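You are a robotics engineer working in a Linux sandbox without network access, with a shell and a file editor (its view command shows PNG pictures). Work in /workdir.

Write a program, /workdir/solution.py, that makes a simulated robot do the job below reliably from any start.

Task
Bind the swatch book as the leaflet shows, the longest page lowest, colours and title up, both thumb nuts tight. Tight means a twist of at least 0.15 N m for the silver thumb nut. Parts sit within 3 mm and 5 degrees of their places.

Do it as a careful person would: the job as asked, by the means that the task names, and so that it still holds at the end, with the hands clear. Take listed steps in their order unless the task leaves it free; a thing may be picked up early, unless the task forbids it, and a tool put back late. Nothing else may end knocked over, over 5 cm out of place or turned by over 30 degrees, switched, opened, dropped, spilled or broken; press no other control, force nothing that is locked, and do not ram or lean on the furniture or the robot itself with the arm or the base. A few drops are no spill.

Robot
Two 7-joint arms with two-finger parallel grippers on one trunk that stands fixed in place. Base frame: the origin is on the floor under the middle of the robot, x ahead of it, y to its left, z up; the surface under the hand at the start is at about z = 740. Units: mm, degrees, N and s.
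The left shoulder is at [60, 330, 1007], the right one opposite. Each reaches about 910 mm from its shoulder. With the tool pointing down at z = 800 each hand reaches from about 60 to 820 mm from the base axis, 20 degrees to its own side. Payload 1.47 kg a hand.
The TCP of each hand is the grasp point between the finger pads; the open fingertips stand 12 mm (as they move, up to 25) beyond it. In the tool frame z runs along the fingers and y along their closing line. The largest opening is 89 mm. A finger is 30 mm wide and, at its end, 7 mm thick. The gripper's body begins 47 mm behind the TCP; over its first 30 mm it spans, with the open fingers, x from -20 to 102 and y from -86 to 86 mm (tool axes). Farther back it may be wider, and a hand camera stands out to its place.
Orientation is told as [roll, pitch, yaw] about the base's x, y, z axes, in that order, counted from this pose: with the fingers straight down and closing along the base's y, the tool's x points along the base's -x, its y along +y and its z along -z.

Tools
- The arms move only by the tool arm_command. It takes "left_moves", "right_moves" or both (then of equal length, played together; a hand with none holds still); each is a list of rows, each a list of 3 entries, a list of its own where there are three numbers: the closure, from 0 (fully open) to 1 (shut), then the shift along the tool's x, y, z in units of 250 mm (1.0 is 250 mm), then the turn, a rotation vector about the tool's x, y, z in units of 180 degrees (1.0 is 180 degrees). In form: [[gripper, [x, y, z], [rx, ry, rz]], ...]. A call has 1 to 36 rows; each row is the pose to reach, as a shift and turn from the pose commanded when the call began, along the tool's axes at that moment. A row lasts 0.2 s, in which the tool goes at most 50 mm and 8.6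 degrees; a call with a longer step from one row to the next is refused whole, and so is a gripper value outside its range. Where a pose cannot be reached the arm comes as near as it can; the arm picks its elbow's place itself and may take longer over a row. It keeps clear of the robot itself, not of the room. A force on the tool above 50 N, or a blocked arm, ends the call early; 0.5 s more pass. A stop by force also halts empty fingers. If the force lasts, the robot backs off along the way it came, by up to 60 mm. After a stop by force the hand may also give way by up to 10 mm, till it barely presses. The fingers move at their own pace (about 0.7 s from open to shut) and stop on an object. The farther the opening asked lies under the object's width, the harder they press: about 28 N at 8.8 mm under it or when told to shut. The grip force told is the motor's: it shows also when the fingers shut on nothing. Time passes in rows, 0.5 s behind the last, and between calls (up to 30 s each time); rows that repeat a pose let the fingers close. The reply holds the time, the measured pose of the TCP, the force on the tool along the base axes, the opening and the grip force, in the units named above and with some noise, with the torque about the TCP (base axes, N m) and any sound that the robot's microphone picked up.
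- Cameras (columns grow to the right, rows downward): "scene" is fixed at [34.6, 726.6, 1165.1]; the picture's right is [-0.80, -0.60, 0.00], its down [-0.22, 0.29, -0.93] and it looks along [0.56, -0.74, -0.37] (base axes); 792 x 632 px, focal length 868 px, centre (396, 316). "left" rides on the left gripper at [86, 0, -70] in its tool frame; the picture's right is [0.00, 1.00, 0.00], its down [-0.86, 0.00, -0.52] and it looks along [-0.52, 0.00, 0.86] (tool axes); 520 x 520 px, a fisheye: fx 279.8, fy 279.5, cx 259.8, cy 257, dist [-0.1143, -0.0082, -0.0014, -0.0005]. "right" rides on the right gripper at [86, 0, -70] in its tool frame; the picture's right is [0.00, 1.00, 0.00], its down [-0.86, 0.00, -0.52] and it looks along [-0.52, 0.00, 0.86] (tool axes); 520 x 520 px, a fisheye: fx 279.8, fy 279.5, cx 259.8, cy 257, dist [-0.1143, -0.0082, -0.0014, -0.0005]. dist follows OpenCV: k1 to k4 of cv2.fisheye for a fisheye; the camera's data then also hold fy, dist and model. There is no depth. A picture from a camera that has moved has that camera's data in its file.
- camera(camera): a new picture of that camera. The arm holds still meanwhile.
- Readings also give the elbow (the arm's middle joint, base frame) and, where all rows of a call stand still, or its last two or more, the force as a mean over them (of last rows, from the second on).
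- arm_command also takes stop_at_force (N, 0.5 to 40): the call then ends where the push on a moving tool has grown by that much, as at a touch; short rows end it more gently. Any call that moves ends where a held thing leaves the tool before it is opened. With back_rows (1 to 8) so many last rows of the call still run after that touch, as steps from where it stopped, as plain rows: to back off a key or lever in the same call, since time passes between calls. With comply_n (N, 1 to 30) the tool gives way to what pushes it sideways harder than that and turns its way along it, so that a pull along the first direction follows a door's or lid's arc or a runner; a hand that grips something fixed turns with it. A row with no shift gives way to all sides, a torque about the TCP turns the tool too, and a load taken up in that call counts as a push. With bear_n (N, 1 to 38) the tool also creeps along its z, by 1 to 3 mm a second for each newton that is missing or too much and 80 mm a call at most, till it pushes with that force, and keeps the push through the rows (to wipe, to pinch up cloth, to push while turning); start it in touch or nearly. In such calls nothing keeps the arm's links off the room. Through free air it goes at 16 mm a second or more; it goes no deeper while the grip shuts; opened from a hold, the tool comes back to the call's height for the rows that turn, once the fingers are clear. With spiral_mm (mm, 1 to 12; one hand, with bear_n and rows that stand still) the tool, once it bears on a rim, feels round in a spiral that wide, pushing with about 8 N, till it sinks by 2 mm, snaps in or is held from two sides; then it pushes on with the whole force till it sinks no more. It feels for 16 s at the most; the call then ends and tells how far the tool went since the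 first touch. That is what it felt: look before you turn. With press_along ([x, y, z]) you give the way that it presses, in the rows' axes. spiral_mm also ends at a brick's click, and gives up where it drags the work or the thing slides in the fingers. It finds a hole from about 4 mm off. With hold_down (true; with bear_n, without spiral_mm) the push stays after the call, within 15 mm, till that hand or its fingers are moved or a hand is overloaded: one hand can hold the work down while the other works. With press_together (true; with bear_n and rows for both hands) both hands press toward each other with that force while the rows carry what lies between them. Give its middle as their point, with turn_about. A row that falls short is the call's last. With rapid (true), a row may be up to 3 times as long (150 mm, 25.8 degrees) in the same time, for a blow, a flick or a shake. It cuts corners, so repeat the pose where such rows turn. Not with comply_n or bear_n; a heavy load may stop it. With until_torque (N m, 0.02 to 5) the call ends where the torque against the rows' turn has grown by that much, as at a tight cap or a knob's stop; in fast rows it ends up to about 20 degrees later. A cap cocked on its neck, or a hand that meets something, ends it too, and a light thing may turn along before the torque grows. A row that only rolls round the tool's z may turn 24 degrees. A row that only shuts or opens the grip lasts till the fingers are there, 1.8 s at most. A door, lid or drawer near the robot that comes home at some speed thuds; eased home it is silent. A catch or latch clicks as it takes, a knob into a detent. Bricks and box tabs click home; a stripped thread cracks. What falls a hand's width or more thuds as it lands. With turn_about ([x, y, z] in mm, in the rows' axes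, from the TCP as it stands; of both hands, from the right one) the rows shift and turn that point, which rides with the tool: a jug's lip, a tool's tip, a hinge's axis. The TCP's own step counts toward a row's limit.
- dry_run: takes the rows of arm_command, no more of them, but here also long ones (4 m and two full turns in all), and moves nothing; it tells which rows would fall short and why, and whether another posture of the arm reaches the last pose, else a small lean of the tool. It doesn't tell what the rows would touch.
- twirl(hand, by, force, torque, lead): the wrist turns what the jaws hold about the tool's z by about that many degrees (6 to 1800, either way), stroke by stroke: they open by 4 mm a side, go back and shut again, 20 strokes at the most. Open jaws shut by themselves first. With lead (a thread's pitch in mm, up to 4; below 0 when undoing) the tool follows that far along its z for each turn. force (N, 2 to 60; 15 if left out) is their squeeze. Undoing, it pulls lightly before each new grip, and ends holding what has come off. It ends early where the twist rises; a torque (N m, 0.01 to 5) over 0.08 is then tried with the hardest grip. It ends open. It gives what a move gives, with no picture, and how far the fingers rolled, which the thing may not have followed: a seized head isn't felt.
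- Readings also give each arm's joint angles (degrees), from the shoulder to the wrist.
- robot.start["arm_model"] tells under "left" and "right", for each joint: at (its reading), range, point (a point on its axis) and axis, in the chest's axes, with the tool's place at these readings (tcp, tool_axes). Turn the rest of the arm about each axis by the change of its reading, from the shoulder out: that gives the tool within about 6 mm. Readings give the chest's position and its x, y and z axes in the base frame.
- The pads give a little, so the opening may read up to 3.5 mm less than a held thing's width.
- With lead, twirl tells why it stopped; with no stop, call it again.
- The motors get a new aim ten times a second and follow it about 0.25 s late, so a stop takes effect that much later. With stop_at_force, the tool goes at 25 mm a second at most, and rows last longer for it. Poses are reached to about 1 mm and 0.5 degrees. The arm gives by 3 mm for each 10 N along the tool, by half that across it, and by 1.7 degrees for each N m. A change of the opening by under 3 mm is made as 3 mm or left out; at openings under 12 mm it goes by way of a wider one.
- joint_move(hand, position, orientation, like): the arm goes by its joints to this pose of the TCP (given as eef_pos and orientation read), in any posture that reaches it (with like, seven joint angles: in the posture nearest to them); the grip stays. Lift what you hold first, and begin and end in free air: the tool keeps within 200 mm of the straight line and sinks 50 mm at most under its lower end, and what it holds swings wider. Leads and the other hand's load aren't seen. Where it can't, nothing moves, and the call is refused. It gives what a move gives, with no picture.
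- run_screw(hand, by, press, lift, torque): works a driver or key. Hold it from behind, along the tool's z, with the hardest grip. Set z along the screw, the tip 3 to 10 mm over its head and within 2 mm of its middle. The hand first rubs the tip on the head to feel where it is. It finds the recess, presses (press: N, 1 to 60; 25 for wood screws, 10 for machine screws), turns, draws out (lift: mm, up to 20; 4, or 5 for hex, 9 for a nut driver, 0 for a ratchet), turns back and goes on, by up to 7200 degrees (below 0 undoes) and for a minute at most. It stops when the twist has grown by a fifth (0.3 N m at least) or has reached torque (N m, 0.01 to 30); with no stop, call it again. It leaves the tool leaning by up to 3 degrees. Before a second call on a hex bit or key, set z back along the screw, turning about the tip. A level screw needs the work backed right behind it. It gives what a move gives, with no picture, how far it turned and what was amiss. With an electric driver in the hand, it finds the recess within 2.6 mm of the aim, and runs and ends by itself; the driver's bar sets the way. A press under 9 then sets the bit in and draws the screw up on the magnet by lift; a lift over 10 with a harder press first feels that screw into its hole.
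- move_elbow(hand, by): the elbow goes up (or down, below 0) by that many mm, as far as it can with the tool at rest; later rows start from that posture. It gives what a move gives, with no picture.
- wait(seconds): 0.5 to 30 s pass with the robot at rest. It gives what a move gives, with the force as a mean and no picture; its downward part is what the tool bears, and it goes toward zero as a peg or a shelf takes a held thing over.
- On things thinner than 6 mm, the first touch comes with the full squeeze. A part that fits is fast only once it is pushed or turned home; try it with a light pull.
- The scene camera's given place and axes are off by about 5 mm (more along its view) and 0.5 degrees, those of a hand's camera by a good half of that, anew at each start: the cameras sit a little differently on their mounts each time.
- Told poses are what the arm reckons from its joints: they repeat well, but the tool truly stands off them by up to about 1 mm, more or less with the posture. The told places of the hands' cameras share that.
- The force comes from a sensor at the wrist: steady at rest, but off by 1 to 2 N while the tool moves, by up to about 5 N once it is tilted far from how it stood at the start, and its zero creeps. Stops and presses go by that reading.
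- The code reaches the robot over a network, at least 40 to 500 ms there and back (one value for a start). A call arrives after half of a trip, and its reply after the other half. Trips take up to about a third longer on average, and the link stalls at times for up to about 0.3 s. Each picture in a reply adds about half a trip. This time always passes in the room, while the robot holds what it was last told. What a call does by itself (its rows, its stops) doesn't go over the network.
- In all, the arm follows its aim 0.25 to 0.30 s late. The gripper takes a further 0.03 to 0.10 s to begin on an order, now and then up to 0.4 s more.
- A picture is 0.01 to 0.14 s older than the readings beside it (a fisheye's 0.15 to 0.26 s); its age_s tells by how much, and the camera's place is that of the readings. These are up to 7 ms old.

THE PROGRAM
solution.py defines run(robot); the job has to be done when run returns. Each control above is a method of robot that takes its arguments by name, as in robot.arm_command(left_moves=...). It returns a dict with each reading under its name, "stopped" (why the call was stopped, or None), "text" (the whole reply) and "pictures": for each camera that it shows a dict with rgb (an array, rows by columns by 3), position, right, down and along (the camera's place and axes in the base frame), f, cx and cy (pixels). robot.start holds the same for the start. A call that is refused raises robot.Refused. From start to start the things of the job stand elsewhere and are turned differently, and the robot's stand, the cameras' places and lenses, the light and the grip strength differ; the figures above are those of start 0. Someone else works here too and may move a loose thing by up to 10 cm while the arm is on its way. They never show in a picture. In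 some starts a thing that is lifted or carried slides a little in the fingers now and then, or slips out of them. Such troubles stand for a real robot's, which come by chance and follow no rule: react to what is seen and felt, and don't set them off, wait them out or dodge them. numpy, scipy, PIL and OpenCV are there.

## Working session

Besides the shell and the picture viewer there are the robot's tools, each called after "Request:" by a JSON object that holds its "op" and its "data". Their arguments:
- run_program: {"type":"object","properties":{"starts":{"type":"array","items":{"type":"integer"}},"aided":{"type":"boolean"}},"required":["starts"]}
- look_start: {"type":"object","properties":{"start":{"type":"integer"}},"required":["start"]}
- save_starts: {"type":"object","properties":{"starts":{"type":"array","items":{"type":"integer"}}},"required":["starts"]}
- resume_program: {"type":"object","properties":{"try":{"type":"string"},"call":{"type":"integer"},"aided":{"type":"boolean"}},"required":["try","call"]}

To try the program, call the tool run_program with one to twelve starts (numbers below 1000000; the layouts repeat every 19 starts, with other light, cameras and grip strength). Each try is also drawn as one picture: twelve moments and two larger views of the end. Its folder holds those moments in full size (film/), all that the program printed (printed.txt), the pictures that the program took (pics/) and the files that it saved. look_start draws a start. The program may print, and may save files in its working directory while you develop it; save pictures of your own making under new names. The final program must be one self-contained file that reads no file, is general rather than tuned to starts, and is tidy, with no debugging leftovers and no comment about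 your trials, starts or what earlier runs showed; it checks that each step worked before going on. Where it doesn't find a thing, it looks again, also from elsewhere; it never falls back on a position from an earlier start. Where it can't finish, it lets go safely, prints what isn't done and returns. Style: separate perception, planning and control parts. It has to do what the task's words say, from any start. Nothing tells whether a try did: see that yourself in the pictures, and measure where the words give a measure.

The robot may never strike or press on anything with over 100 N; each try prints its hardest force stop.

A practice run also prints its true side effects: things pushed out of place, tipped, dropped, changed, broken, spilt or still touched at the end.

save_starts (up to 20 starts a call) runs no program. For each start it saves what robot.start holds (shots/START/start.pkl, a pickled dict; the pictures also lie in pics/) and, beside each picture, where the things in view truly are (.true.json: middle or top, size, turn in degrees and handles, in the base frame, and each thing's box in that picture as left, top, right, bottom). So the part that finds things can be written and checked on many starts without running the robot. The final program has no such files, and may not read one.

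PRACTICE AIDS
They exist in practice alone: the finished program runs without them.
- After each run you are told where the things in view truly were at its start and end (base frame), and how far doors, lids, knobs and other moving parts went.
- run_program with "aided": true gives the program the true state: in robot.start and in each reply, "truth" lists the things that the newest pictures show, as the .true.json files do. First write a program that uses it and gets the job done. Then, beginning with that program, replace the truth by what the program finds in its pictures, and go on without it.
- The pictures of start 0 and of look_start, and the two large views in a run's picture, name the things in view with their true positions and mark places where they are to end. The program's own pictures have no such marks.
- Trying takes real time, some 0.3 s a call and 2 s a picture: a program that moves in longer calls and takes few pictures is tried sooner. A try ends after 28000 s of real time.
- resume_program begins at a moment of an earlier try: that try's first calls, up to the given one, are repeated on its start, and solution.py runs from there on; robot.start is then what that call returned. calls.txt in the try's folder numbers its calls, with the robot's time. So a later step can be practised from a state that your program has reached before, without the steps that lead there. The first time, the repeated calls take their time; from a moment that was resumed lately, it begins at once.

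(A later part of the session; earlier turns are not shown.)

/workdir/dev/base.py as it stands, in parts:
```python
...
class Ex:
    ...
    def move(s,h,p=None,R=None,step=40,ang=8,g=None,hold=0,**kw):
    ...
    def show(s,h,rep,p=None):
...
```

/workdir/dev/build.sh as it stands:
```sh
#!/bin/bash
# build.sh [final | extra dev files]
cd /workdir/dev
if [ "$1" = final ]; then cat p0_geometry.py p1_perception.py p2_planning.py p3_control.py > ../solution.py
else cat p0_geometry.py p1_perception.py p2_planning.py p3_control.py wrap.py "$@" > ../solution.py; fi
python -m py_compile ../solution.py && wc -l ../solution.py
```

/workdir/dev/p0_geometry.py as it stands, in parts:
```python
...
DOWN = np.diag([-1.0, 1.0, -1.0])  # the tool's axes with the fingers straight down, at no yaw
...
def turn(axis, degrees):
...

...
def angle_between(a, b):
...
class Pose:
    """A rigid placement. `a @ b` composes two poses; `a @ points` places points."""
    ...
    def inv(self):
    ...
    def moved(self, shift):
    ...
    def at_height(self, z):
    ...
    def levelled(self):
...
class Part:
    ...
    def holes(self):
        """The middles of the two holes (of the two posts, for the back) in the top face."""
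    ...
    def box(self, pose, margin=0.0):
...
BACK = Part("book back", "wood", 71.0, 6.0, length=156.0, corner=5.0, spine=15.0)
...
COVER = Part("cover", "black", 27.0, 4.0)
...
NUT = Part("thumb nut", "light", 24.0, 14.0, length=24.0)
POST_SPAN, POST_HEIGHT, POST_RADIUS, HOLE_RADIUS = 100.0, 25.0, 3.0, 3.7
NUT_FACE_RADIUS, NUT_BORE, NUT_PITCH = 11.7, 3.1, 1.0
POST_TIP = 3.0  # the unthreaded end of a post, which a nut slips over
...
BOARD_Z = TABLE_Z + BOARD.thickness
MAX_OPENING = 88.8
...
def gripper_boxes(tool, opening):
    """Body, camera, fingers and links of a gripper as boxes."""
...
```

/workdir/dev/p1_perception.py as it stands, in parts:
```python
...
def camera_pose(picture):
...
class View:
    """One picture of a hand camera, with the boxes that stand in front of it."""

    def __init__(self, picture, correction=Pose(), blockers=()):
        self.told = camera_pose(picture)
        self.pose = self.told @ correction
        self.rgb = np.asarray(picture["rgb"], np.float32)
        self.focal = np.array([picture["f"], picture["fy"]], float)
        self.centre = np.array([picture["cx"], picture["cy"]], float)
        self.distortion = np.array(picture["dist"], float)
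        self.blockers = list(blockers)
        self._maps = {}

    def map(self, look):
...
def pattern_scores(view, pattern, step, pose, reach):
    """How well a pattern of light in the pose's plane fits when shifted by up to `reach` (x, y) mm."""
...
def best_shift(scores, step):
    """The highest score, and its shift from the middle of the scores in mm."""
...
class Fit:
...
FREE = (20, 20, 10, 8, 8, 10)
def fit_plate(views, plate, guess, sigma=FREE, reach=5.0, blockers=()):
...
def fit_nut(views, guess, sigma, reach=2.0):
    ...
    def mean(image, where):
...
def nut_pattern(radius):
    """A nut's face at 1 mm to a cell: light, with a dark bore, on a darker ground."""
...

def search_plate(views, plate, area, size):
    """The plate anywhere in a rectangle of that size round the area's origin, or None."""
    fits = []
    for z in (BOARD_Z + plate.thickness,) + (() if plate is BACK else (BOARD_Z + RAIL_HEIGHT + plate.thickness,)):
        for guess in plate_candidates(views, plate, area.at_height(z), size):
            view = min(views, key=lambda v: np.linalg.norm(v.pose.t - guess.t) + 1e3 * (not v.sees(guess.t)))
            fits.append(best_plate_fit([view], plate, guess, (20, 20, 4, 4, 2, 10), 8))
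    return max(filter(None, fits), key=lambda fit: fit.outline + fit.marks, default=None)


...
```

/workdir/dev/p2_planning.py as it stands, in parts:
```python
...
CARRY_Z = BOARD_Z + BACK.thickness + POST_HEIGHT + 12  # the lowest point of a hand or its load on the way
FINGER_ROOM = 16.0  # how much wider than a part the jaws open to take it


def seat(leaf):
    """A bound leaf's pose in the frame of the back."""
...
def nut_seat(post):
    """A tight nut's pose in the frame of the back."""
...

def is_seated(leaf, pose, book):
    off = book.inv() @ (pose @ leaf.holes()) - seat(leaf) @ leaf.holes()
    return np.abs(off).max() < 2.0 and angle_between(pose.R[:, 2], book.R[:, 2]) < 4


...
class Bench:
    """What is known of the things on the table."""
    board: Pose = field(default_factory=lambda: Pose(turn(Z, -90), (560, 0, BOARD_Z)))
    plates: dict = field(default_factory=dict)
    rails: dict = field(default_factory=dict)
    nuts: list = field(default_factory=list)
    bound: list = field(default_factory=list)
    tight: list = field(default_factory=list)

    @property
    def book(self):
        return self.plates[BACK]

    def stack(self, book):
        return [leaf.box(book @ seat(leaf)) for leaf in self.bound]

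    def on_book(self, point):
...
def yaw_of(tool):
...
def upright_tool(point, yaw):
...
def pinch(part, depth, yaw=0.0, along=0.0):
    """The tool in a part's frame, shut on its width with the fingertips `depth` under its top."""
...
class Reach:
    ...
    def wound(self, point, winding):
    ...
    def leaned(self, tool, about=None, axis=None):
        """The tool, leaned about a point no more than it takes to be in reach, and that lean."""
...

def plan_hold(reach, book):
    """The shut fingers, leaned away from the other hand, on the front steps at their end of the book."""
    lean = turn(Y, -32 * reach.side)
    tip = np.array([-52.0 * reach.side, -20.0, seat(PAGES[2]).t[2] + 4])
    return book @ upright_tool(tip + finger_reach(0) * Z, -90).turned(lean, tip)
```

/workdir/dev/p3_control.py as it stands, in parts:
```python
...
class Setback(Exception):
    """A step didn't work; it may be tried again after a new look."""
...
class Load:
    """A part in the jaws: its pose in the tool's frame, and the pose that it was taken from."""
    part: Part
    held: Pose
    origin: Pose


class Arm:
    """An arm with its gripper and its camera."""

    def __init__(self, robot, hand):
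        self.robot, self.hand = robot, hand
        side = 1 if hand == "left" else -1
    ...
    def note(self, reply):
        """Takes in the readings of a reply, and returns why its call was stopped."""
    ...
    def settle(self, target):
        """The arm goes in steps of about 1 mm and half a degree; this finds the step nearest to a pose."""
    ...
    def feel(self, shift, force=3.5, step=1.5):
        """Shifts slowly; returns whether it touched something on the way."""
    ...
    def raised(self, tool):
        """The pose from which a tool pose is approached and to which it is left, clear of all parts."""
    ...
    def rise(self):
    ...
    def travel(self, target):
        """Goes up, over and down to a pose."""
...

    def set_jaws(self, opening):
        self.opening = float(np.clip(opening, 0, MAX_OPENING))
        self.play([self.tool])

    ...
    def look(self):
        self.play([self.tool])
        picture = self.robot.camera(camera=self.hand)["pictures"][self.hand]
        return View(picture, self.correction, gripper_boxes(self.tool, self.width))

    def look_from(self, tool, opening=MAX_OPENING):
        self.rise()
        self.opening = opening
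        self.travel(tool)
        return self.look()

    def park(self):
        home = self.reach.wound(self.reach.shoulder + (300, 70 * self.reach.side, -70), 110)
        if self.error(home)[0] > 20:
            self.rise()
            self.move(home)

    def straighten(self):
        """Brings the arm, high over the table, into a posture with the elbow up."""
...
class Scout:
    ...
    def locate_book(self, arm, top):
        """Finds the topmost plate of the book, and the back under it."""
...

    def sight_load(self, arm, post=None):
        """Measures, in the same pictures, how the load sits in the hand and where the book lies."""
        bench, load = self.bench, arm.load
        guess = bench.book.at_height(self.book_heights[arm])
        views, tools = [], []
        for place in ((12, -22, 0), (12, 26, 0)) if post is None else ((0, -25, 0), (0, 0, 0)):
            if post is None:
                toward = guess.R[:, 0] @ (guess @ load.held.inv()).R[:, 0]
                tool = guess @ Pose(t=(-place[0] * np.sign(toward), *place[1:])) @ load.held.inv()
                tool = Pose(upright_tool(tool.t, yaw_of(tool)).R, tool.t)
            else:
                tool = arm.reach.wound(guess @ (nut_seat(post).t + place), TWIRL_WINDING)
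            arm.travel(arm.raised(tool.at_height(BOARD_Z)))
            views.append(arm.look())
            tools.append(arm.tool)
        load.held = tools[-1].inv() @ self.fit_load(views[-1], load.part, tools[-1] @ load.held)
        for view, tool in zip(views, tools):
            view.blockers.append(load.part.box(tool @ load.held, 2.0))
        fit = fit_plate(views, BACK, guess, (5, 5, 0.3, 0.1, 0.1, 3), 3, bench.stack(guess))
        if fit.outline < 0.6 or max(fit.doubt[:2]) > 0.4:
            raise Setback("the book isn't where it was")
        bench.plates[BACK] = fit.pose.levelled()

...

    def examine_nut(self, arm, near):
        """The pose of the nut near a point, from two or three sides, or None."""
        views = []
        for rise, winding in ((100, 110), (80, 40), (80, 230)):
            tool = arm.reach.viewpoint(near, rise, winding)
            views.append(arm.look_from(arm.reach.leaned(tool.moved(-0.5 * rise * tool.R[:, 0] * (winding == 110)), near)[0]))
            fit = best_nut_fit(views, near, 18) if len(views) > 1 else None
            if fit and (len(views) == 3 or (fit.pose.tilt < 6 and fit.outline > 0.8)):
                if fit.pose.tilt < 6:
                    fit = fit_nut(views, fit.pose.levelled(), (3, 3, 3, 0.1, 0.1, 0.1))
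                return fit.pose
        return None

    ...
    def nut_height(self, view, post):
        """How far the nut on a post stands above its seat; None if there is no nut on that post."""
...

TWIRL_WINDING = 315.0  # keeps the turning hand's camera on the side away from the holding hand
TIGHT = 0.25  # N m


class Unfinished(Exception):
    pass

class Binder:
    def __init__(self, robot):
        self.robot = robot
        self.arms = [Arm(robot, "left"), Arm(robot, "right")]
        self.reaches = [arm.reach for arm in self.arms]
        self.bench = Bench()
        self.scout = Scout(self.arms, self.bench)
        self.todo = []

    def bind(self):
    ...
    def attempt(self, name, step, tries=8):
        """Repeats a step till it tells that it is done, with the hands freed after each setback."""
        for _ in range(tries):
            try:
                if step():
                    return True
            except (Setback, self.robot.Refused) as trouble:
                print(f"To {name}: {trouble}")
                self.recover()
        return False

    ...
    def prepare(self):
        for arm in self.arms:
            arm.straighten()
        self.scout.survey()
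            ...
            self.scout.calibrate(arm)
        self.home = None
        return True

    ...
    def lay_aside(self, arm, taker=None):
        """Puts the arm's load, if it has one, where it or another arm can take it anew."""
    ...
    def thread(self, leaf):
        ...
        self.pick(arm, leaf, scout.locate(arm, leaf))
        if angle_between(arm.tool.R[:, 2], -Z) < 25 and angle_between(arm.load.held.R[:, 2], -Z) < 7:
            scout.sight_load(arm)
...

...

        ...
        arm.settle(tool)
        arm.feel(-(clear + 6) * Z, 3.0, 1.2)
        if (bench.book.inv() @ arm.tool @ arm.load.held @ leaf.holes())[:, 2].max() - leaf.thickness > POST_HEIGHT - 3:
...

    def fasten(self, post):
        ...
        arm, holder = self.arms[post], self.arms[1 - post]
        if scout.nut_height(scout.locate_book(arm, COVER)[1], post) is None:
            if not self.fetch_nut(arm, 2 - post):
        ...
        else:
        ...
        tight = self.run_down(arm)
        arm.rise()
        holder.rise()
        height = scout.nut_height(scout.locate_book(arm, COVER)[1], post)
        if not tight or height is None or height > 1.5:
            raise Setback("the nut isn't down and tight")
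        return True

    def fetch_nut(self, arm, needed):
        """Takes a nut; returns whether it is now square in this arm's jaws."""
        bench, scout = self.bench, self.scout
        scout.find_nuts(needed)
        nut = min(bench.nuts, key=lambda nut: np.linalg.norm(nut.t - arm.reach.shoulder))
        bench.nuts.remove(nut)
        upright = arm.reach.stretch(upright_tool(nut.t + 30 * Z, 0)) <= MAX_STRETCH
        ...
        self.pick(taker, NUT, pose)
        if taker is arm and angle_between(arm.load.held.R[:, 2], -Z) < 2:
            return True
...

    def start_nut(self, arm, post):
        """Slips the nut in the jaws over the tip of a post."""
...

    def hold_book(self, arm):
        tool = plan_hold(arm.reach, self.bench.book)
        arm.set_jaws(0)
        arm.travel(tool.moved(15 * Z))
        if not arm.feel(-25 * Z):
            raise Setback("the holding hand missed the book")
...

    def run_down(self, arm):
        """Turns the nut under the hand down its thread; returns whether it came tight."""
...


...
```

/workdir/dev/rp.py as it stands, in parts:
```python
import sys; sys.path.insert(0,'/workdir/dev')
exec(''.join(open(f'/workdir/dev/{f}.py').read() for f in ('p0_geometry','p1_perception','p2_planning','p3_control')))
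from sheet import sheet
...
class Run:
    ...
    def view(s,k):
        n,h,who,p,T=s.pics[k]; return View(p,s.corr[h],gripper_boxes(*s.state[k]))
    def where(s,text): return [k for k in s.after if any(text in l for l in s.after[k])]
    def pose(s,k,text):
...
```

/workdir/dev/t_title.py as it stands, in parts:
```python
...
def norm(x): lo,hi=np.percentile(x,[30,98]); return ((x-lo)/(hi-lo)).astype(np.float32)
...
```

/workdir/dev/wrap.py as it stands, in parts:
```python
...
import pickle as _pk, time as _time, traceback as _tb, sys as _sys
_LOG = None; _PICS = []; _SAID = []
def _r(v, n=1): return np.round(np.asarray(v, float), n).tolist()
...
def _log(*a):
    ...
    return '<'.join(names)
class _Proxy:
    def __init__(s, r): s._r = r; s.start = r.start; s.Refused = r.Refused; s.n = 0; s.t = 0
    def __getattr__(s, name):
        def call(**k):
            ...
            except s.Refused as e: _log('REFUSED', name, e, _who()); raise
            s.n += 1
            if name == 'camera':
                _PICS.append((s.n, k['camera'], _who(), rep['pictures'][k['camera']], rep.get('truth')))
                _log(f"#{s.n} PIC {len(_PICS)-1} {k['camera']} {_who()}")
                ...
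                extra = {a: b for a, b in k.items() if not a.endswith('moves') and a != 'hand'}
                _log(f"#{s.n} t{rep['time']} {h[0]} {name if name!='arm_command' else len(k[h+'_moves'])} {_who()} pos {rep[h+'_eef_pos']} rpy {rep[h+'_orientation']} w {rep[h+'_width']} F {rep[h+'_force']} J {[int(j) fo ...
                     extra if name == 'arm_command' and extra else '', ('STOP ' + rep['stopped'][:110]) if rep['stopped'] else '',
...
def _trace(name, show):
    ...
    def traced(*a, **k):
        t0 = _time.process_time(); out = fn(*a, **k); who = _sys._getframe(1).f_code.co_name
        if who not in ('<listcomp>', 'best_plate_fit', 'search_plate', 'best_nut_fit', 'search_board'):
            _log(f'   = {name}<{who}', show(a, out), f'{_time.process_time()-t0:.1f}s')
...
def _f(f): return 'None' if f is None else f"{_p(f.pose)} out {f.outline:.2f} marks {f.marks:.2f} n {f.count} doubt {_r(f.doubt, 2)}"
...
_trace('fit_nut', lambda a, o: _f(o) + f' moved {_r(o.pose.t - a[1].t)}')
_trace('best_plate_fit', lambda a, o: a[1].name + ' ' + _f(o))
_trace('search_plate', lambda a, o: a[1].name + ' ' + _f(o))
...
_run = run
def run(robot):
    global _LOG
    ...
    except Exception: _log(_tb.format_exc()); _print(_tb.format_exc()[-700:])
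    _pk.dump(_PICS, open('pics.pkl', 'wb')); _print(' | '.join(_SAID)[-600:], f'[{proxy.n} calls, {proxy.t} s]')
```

View /workdir/v/a.png

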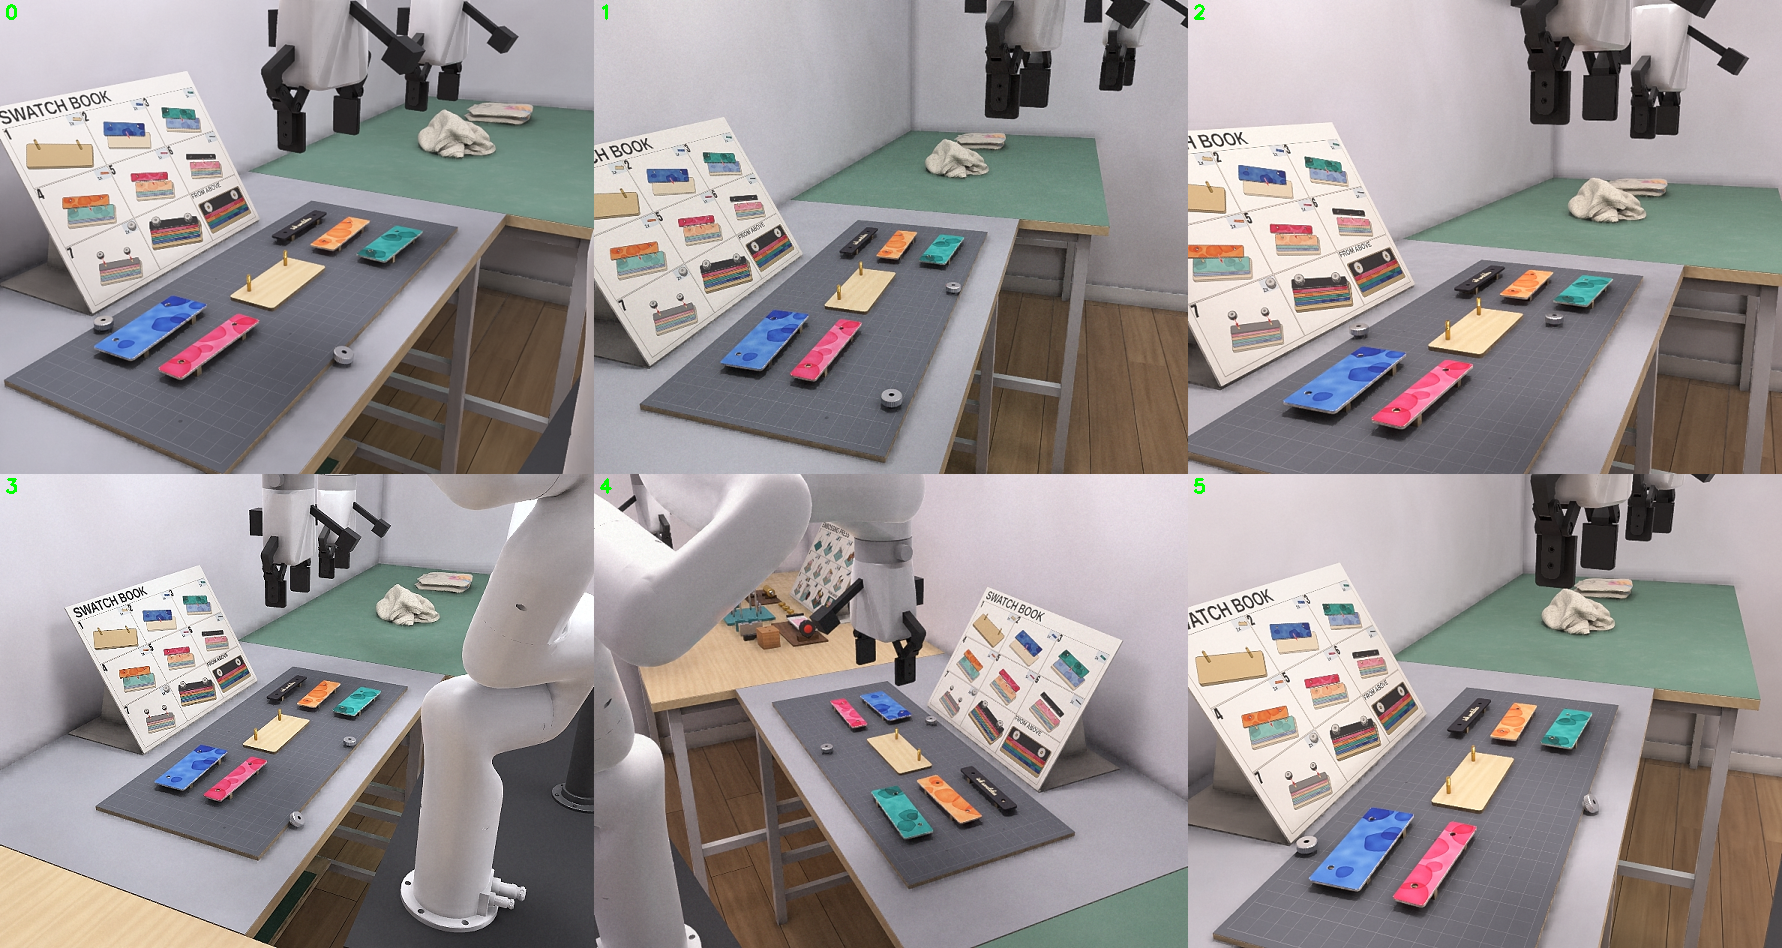

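```bash
cd /workdir/dev && cat > ed.py <<'E'
def rep(f, a, b):
    s = open(f).read()
    assert s.count(a) == 1, (f, s.count(a), a[:60])
    open(f, 'w').write(s.replace(a, b))
def between(f, a, z, b):
    s = open(f).read()
    assert s.count(a) == 1, (f, s.count(a), a[:60])
    i = s.index(a); j = s.index(z, i + 1)
    open(f, 'w').write(s[:i] + b + s[j:])
P0, P1, P2, P3 = ('/workdir/dev/' + n + '.py' for n in ('p0_geometry', 'p1_perception', 'p2_planning', 'p3_control'))
E
cat > a.py <<'E'
from ed import *
rep(P1, '''    """One picture of a hand camera, with the boxes that stand in front of it."""

    def __init__(self, picture, correction=Pose(), blockers=()):
        self.told = camera_pose(picture)
''', '''    """One picture of a hand camera, with the tool's pose and the boxes that stand in front of it."""

    def __init__(self, picture, correction, tool, blockers):
        self.tool = tool
        self.told = camera_pose(picture)
''')
rep('rp.py', "View(p,s.corr[h],gripper_boxes(*s.state[k]))", "View(p,s.corr[h],s.state[k][0],gripper_boxes(*s.state[k]))")
rep(P3, "View(picture, self.correction, gripper_boxes", "View(picture, self.correction, self.tool, gripper_boxes")
rep(P3, "(300, 70 * self.reach.side, -70), 110)", "(430, 170 * self.reach.side, -50), 110)")
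rep(P2, "    tight: list = field(default_factory=list)\n", "")
rep(P2, '''FINGER_ROOM = 16.0  # how much wider than a part the jaws open to take it
''', '''FINGER_ROOM = 16.0  # how much wider than a part the jaws open to take it
TWIRL_WINDING, TWIRL_STROKE = 315.0, 135.0  # keep the turning hand's camera away from the holding hand
''')
rep(P2, '''def plan_hold(reach, book):''', '''def plan_sighting(book, held, ahead):
    """An upright tool pose with the held leaf beside its place, so that the back's edges show."""
    toward_camera = np.sign(book.R[:, 0] @ (book @ held.inv()).R[:, 0])
    tool = book @ Pose(t=(-12 * toward_camera, ahead, 0)) @ held.inv()
    return upright_tool(tool.t, yaw_of(tool)).at_height(BOARD_Z)


def plan_laying(reach, book, leaf, held, rise):
    """The tool pose that has the held leaf's holes so far above their seat."""
    place = book @ seat(leaf).moved(rise * Z)
    return reach.leaned(place @ held.inv(), place @ leaf.holes().mean(0), place.R[:, 0])[0]


def plan_nut_carry(reach, held, foot):
    """The tool pose, wound up for a stroke, that has the foot of the held nut at a point."""
    tool = reach.wound(foot, TWIRL_WINDING)
    return tool.moved(foot - tool @ held @ (-NUT.thickness * Z))


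def plan_stroke(reach, book, post, height):
    """The tool pose, wound up for a stroke, at a nut that stands so high above its seat."""
    return reach.wound(book @ nut_seat(post) @ pinch(NUT, 9.5 - height).t, TWIRL_WINDING)


def plan_hold(reach, book):''')
rep(P3, '''    def set_jaws(self, opening):''', '''    def arrive(self, target):
        """Travels to a pose at which the arm is to work, and sees that its shoulder has room to turn."""
        self.travel(target)
        if abs(self.joints[0]) > 110:
            self.straighten()
            self.travel(target)

    def set_jaws(self, opening):''')
between(P3, "    def sight_load(self, arm, post=None):", "    def examine_nut", '''    def sight_load(self, arm, views):
        """Measures, in the same pictures, how the load sits in the hand and where the book lies."""
        bench, load = self.bench, arm.load
        load.held = self.fit_load(views[-1], load)
        for view in views:
            view.blockers.append(load.part.box(view.tool @ load.held, 2.0))
        guess = self.book_for(arm)
        fit = fit_plate(views, BACK, guess, (5, 5, 0.3, 0.1, 0.1, 3), 3, bench.stack(guess))
        if fit.outline < 0.6 or max(fit.doubt[:2]) > 0.4:
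            raise Setback("the book isn't where it was")
        bench.plates[BACK] = fit.pose.levelled()

    def book_for(self, arm):
        """The book at the height at which this arm's camera sees it."""
        return self.bench.book.at_height(self.book_heights[arm])

    @staticmethod
    def fit_load(view, load):
        """The load's pose in the frame of the tool."""
        part, guess = load.part, view.tool @ load.held
        fit = fit_held_nut(view, guess) if part is NUT else fit_plate([view], part, guess, FREE, 8)
        if (fit.marks if part in (NUT, COVER) else fit.outline) < 0.7:
            raise Setback(f"the {part.name} can't be made out in the fingers")
        return view.tool.inv() @ fit.pose

''')
rep(P1, '''def search_plate(views''', '''def fit_held_nut(view, guess):
    """The nut between the fingers. One view doesn't tell how deep it sits, so that stays as guessed."""
    face = Pose(view.tool.R @ DOWN, guess.t)
    _, shift = best_shift(pattern_scores(view, nut_pattern(8), 1.0, face, (12, 3)), 1.0)
    return fit_nut([view], face @ Pose(t=shift), (3, 3, 0.05, 2, 8, 1), 3)


def search_plate(views''')
between(P3, "TWIRL_WINDING = 315.0", "class Binder", '''TIGHT = 0.25  # N m


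''')
rep(P3, "        self.todo = []\n", "        self.home = None\n")
rep(P3, "        self.home = None\n        return True", "        return True")
between(P3, "        if angle_between(arm.tool.R[:, 2], -Z) < 25 and", "        arm.feel(-(clear + 6)", '''        if arm.load.cant < 7:
            sightings = [arm.raised(plan_sighting(bench.book, arm.load.held, ahead)) for ahead in (-22, 26)]
            arm.arrive(sightings[0])
            scout.sight_load(arm, [arm.look(), arm.look_from(sightings[1])])
        if arm.load.cant >= 7:
            self.lay_aside(arm)
            return False
        clear = POST_HEIGHT - seat(leaf).t[2] + leaf.thickness
        tool = plan_laying(arm.reach, bench.book, leaf, arm.load.held, clear + 4)
        arm.travel(tool)
        arm.settle(tool)
''')
rep(P3, '''    origin: Pose

''', '''    origin: Pose

    @property
    def cant(self):
        """How far the part is from square to the fingers."""
        return angle_between(self.held.R[:, 2], -Z)

''')
rep(P3, '''    def look_from(self, tool, opening=MAX_OPENING):
        self.rise()
        self.opening = opening
''', '''    def look_from(self, tool):
        self.rise()
        if not self.load:
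            self.opening = MAX_OPENING
''')
between(P3, "        if scout.nut_height(scout.locate_book(arm, COVER)[1], post) is None:", "        arm.rise()\n        holder.rise()", '''        height = scout.nut_height(scout.locate_book(arm, COVER)[1], post)
        if height is not None:
            arm.set_jaws(NUT.width + 12)
            arm.arrive(plan_stroke(arm.reach, bench.book, post, height))
        elif self.fetch_nut(arm, 2 - post):
            height = self.start_nut(arm, post)
        else:
            return False
        self.hold_book(holder)
        tight = self.run_down(arm, post, height)
''')
rep(P3, "if taker is arm and angle_between(arm.load.held.R[:, 2], -Z) < 2:", "if taker is arm and arm.load.cant < 2:")
between(P3, "    def start_nut(self, arm, post):", "    def hold_book", '''    def gauge_nut(self, arm, post):
        """Rests the held nut on the cover, which tells how deep it sits in the jaws; returns a view of that."""
        load = arm.load
        spot = self.scout.book_for(arm) @ ((0.35, 1, 1) * BACK.holes()[post] + seat(COVER).t[2] * Z)
        arm.arrive(plan_nut_carry(arm.reach, load.held, spot + 20 * Z))
        if not arm.feel(-27 * Z, 3.0):
            raise Setback("the nut missed the cover")
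        load.held.t[2] = (arm.tool.inv() @ spot)[2] - NUT.thickness
        view = arm.look()
        load.held = self.scout.fit_load(view, load)
        return view

    def start_nut(self, arm, post):
        """Slips the held nut over the tip of a post; returns how high above its seat it then stands."""
        load = arm.load
        for probe in (0 * X, X, -X, Y, -Y):
            gauging, gauged = self.gauge_nut(arm, post), load.held
            over = plan_nut_carry(arm.reach, load.held, self.bench.book @ post_top(post) + 12 * Z)
            self.scout.sight_load(arm, [gauging, arm.look_from(over)])
            if load.cant > 5 or np.linalg.norm(load.held.t[:2]) > 2.5:
                raise Setback("the nut sits askew in the fingers")
            top = self.bench.book @ post_top(post)
            tool = plan_nut_carry(arm.reach, load.held, top + 3 * Z + 1.3 * arm.tool.R @ probe)
            arm.move(tool, 10.0)
            arm.settle(tool)
            arm.feel(-(POST_TIP + 7) * Z, 3.0, 1.0)
            sunk = top[2] - (arm.tool @ load.held @ (-NUT.thickness * Z))[2]
            if abs(sunk - POST_TIP) < 1.5 and np.linalg.norm(self.scout.fit_load(arm.look(), load).t - gauged.t) < 1:
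                return POST_HEIGHT - sunk - seat(COVER).t[2]
        raise Setback("the nut doesn't go over the post")

''')
rep(P3, "        arm.travel(tool.moved(15 * Z))\n        if not arm.feel(-25", "        arm.arrive(tool.moved(15 * Z))\n        if not arm.feel(-25")
between(P3, "    def run_down(self, arm):", "def run(robot)", '''    def run_down(self, arm, post, height):
        """Turns the nut under the hand down its thread; returns whether it came tight."""
        arm.load, stops = None, 0
        for _ in range(24):
            stopped = arm.note(self.robot.twirl(hand=arm.hand, by=TWIRL_STROKE, force=15, torque=TIGHT, lead=NUT_PITCH))
            arm.opening = max(arm.width, NUT.width + 10)
            stops = stops + 1 if stopped else 0
            if stopped and ("torque" not in stopped or stops == 2):
                return "torque" in stopped
            height = max(height - NUT_PITCH * TWIRL_STROKE / 360, 0)
            arm.move(plan_stroke(arm.reach, self.bench.book, post, height))
        return False


''')
rep(P2, '''def is_seated(''', '''def post_top(post):
    return BACK.holes()[post] + POST_HEIGHT * Z


def is_seated(''')
rep('wrap.py', "            s.n += 1\n", "            s.n += 1\n            if s.t > _CAP: raise _Cap()\n")
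rep('wrap.py', "class _Proxy:", "_CAP = 1500\nclass _Cap(Exception): pass\nclass _Proxy:")
rep('wrap.py', '''_log(f"#{s.n} t{rep['time']} {h[0]} ''', '''_log(f"#{s.n} t{rep['time']}/{_time.time()-_T0:.0f} {h[0]} ''')
rep('wrap.py', "_LOG = None;", "_T0 = _time.time(); _LOG = None;")
rep('wrap.py', "{proxy.t} s]'", "{proxy.t} s, real {_time.time()-_T0:.0f}]'")
rep('wrap.py', "_trace('best_plate_fit'", "_trace('fit_held_nut', lambda a, o: _f(o) + f' held {_r(a[0].tool.inv() @ o.pose.t)}')\n_trace('best_plate_fit'")
rep('wrap.py', "'best_nut_fit', 'search_board'):", "'best_nut_fit', 'search_board', 'fit_held_nut'):")
E
python a.py && ./build.sh
```

```text
1505 ../solution.py
```

```bash
cd /workdir/dev && cat > a.py <<'E'
from ed import *
rep(P1, '''    return fit_nut([view], face @ Pose(t=shift), (3, 3, 0.05, 2, 8, 1), 3)
''', '''    square, tilted = (fit_nut([view], face @ Pose(t=shift), (3, 3, 0.05, 0.1, tilt, 0.1), 3) for tilt in (0.1, 8))
    return tilted if angle_between(tilted.pose.R[:, 2], face.R[:, 2]) > 3.5 else square
''')
E
python a.py && ./build.sh
```

```text
1506 ../solution.py
```

Request:
{"op": "run_program", "data": {"starts": [20,21,26,31]}}

```text
start 20: the program ran to its end; ended at 1510 s after 496 calls; force stops 0; side effects: book orange is still touched; picture: runs/011_start20/film.png
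truly, at the start (base frame, mm): blue swatch page middle [646.0, 297.0, 760.0], turned -75.0 degrees; teal swatch page middle [582.0, -128.0, 760.0], turned -80.0 degrees; orange swatch page middle [670.0, -108.0, 760.0], turned -76.0 degrees; pink swatch page middle [558.0, 277.0, 760.0], turned -79.0 degrees; black book cover middle [748.0, -90.0, 761.0], turned -78.0 degrees; silver thumb nut middle [682.0, 185.0, 755.0], turned -13.0 degrees; silver thumb nut middle [518.0, 216.0, 755.0], turned -160.0 degrees; swatch book back middle [628.0, 88.0, 763.0], turned -77.0 degrees; grey project board middle [621.0, 86.0, 749.0], turned -77.0 degrees
truly, at the end (base frame, mm): blue swatch page middle [637.0, 94.0, 755.0], turned -75.0 degrees; teal swatch page middle [641.0, 95.0, 758.0], turned -75.0 degrees; orange swatch page middle [645.0, 96.0, 761.0], turned -75.0 degrees; pink swatch page middle [648.0, 97.0, 764.0], turned -74.0 degrees; black book cover middle [652.0, 98.0, 768.0], turned -74.0 degrees; silver thumb nut middle [683.0, 185.0, 755.0], turned -13.0 degrees; silver thumb nut middle [640.0, 146.0, 777.0], turned 146.0 degrees; swatch book back middle [633.0, 92.0, 763.0], turned -75.0 degrees; grey project board middle [622.0, 86.0, 749.0], turned -77.0 degrees; swatch book leaflet middle [889.0, 239.0, 873.0], turned -77.0 degrees
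bda>
    steps += [(f"tighten the {arm.hand} thumb nut", lambda post=post: self.fasten(post)) for post, arm in enumerate(self.arms)]
                                                                      ~~~~~~~~~~~^^^^^^
  File "solution.py", line 1362, in fasten
    tight = self.run_down(arm, post, height)
  File "solution.py", line 1430, in run_down
    stopped = arm.note(self.robot.twirl(hand=arm.hand, by=TWIRL_STROKE, force=15, torque=TIGHT, lead=NUT_PITCH))
                       ~~~~~~~~~~~~~~~~^^^^^^^^^^^^^^^^^^^^^^^^^^^^^^^^^^^^^^^^^^^^^^^^^^^^^^^^^^^^^^^^^^^^^^^^
  File "solution.py", line 1467, in call
    if s.t > _CAP: raise _Cap()
                   ^^^^^^^^^^^^
<run_path>._Cap

To tighten the left thumb nut: the nut sits askew in the fingers | To tighten the left thumb nut: the thumb nut isn't in the fingers | To tighten the left thumb nut: the right arm fell short | To tighten the left thumb nut: the right arm fell short | To tighten the left thumb nut: the right arm fell short | To tighten the left thumb nut: the right arm fell short [496 calls, 1501.4 s, real 4488]

start 21: the program ran to its end; ended at 496 s after 342 calls; force stops 0; side effects: none; picture: runs/011_start21/film.png
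truly, at the start (base frame, mm): blue swatch page middle [707.0, 297.0, 760.0], turned -75.0 degrees; teal swatch page middle [644.0, -127.0, 760.0], turned -80.0 degrees; orange swatch page middle [732.0, -107.0, 760.0], turned -76.0 degrees; pink swatch page middle [619.0, 277.0, 760.0], turned -79.0 degrees; black book cover middle [810.0, -90.0, 761.0], turned -78.0 degrees; silver thumb nut middle [494.0, 328.0, 755.0], turned 67.0 degrees; silver thumb nut middle [556.0, 19.0, 755.0], turned -175.0 degrees; swatch book back middle [689.0, 88.0, 763.0], turned -77.0 degrees; grey project board middle [683.0, 87.0, 749.0], turned -77.0 degrees
truly, at the end (base frame, mm): blue swatch page middle [639.0, 73.0, 755.0], turned -77.0 degrees; teal swatch page middle [644.0, 74.0, 758.0], turned -77.0 degrees; orange swatch page middle [648.0, 75.0, 761.0], turned -78.0 degrees; pink swatch page middle [652.0, 75.0, 764.0], turned -77.0 degrees; black book cover middle [835.0, -86.0, 750.0], turned -78.0 degrees; silver thumb nut middle [494.0, 328.0, 755.0], turned 67.0 degrees; silver thumb nut middle [556.0, 19.0, 755.0], turned -175.0 degrees; beech feed block middle [472.0, 840.0, 765.0], turned -74.0 degrees; black hand wheel middle [588.0, 850.0, 782.0], turned -88.0 degrees
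cover: the cover isn't in the fingers | To thread the cover: the cover isn't in the fingers | To thread the cover: the fingers met something beside the cover | To thread the cover: the fingers met something beside the cover | To thread the cover: the fingers met something beside the cover | To thread the cover: the fingers met something beside the cover | To thread the cover: the fingers met something beside the cover | To thread the cover: the fingers met something beside the cover | Not done: thread the cover; tighten the left thumb nut; tighten the right thumb nut; put the book back in its  [342 calls, 495.5 s, real 793]

start 26: the program ran to its end; ended at 1507 s after 827 calls; force stops 0; side effects: none; picture: runs/011_start26/film.png
truly, at the start (base frame, mm): blue swatch page middle [534.0, 173.0, 760.0], turned -92.0 degrees; teal swatch page middle [348.0, -214.0, 760.0], turned -97.0 degrees; orange swatch page middle [438.0, -221.0, 760.0], turned -93.0 degrees; pink swatch page middle [444.0, 180.0, 760.0], turned -96.0 degrees; black book cover middle [518.0, -227.0, 761.0], turned -95.0 degrees; silver thumb nut middle [310.0, 245.0, 750.0], turned 119.0 degrees; silver thumb nut middle [308.0, -29.0, 755.0], turned -154.0 degrees; swatch book back middle [455.0, -21.0, 763.0], turned -94.0 degrees; grey project board middle [448.0, -21.0, 749.0], turned -94.0 degrees; swatch book leaflet middle [732.0, -78.0, 873.0], turned -96.0 degrees
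truly, at the end (base frame, mm): blue swatch page middle [326.0, -71.0, 755.0], turned 43.0 degrees; teal swatch page middle [323.0, -68.0, 758.0], turned 43.0 degrees; orange swatch page middle [320.0, -65.0, 761.0], turned 43.0 degrees; pink swatch page middle [317.0, -61.0, 764.0], turned 43.0 degrees; black book cover middle [315.0, -59.0, 768.0], turned 43.0 degrees; silver thumb nut middle [278.0, -92.0, 777.0], turned 78.0 degrees; silver thumb nut middle [351.0, -24.0, 783.0], turned 123.0 degrees; grey project board middle [448.0, -21.0, 749.0], turned -94.0 degrees; swatch book back middle [329.0, -73.0, 763.0], turned 43.0 degrees; swatch book leaflet middle [742.0, -71.0, 873.0], turned -94.0 degrees
^^^^^^^^^^^^^^^^^^^^^^^^^^^^^^^^^^^
  File "solution.py", line 1028, in look_from
    self.travel(tool)
    ~~~~~~~~~~~^^^^^^
  File "solution.py", line 967, in travel
    self.move(over, 30.0 if self.load else 45.0)
    ~~~~~~~~~^^^^^^^^^^^^^^^^^^^^^^^^^^^^^^^^^^^
  File "solution.py", line 925, in move
    stopped = self.play(self.path_to(target, step))
  File "solution.py", line 905, in play
    stopped = self.note(self.robot.arm_command(**{f"{self.hand}_moves": rows}, **options))
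                        ~~~~~~~~~~~~~~~~~~~~~~^^^^^^^^^^^^^^^^^^^^^^^^^^^^^^^^^^^^^^^^^^^
  File "solution.py", line 1467, in call
    if s.t > _CAP: raise _Cap()
                   ^^^^^^^^^^^^
<run_path>._Cap

To tighten the right thumb nut: the book isn't where it was | To tighten the right thumb nut: the nut isn't where it was | To tighten the right thumb nut: no loose thumb nut was found | To tighten the right thumb nut: no loose thumb nut was found [827 calls, 1502.0 s, real 2848]

start 31: the program ran to its end; ended at 1502 s after 621 calls; force stops 0; side effects: none; picture: runs/011_start31/film.png
truly, at the start (base frame, mm): blue swatch page middle [582.0, 337.0, 760.0], turned -77.0 degrees; teal swatch page middle [507.0, -85.0, 760.0], turned -82.0 degrees; orange swatch page middle [595.0, -68.0, 760.0], turned -78.0 degrees; pink swatch page middle [494.0, 320.0, 760.0], turned -81.0 degrees; black book cover middle [673.0, -52.0, 761.0], turned -80.0 degrees; silver thumb nut middle [395.0, 110.0, 751.0], turned 129.0 degrees; silver thumb nut middle [644.0, 367.0, 755.0], turned 20.0 degrees; swatch book back middle [558.0, 129.0, 763.0], turned -79.0 degrees; grey project board middle [552.0, 128.0, 749.0], turned -79.0 degrees; swatch book leaflet middle [815.0, 176.0, 873.0], turned -78.0 degrees
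truly, at the end (base frame, mm): blue swatch page middle [572.0, 136.0, 755.0], turned -76.0 degrees; teal swatch page middle [575.0, 139.0, 758.0], turned -77.0 degrees; orange swatch page middle [579.0, 139.0, 761.0], turned -75.0 degrees; pink swatch page middle [583.0, 140.0, 764.0], turned -76.0 degrees; black book cover middle [587.0, 140.0, 768.0], turned -76.0 degrees; silver thumb nut middle [394.0, 110.0, 750.0], turned 135.0 degrees; silver thumb nut middle [576.0, 189.0, 777.0], turned -81.0 degrees; swatch book back middle [568.0, 136.0, 763.0], turned -76.0 degrees; grey project board middle [552.0, 128.0, 749.0], turned -79.0 degrees; swatch book leaflet middle [815.0, 176.0, 873.0], turned -78.0 degrees
in attempt
    self.recover()
    ~~~~~~~~~~~~^^
  File "solution.py", line 1263, in recover
    remedy(arm)
    ~~~~~~^^^^^
  File "solution.py", line 1042, in straighten
    self.play(self.path_to(self.reach.leaned(self.tool.at_height(tool.t[2] - 50))[0], 40.0))
    ~~~~~~~~~^^^^^^^^^^^^^^^^^^^^^^^^^^^^^^^^^^^^^^^^^^^^^^^^^^^^^^^^^^^^^^^^^^^^^^^^^^^^^^^
  File "solution.py", line 905, in play
    stopped = self.note(self.robot.arm_command(**{f"{self.hand}_moves": rows}, **options))
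                        ~~~~~~~~~~~~~~~~~~~~~~^^^^^^^^^^^^^^^^^^^^^^^^^^^^^^^^^^^^^^^^^^^
  File "solution.py", line 1467, in call
    if s.t > _CAP: raise _Cap()
                   ^^^^^^^^^^^^
<run_path>._Cap

To tighten the left thumb nut: the right arm fell short | To tighten the left thumb nut: the right arm fell short | To tighten the left thumb nut: the right arm fell short | To tighten the left thumb nut: the right arm fell short | To tighten the left thumb nut: the right arm fell short | To tighten the left thumb nut: the right arm fell short | To tighten the left thumb nut: the right arm fell short [621 calls, 1500.7 s, real 4419]
```

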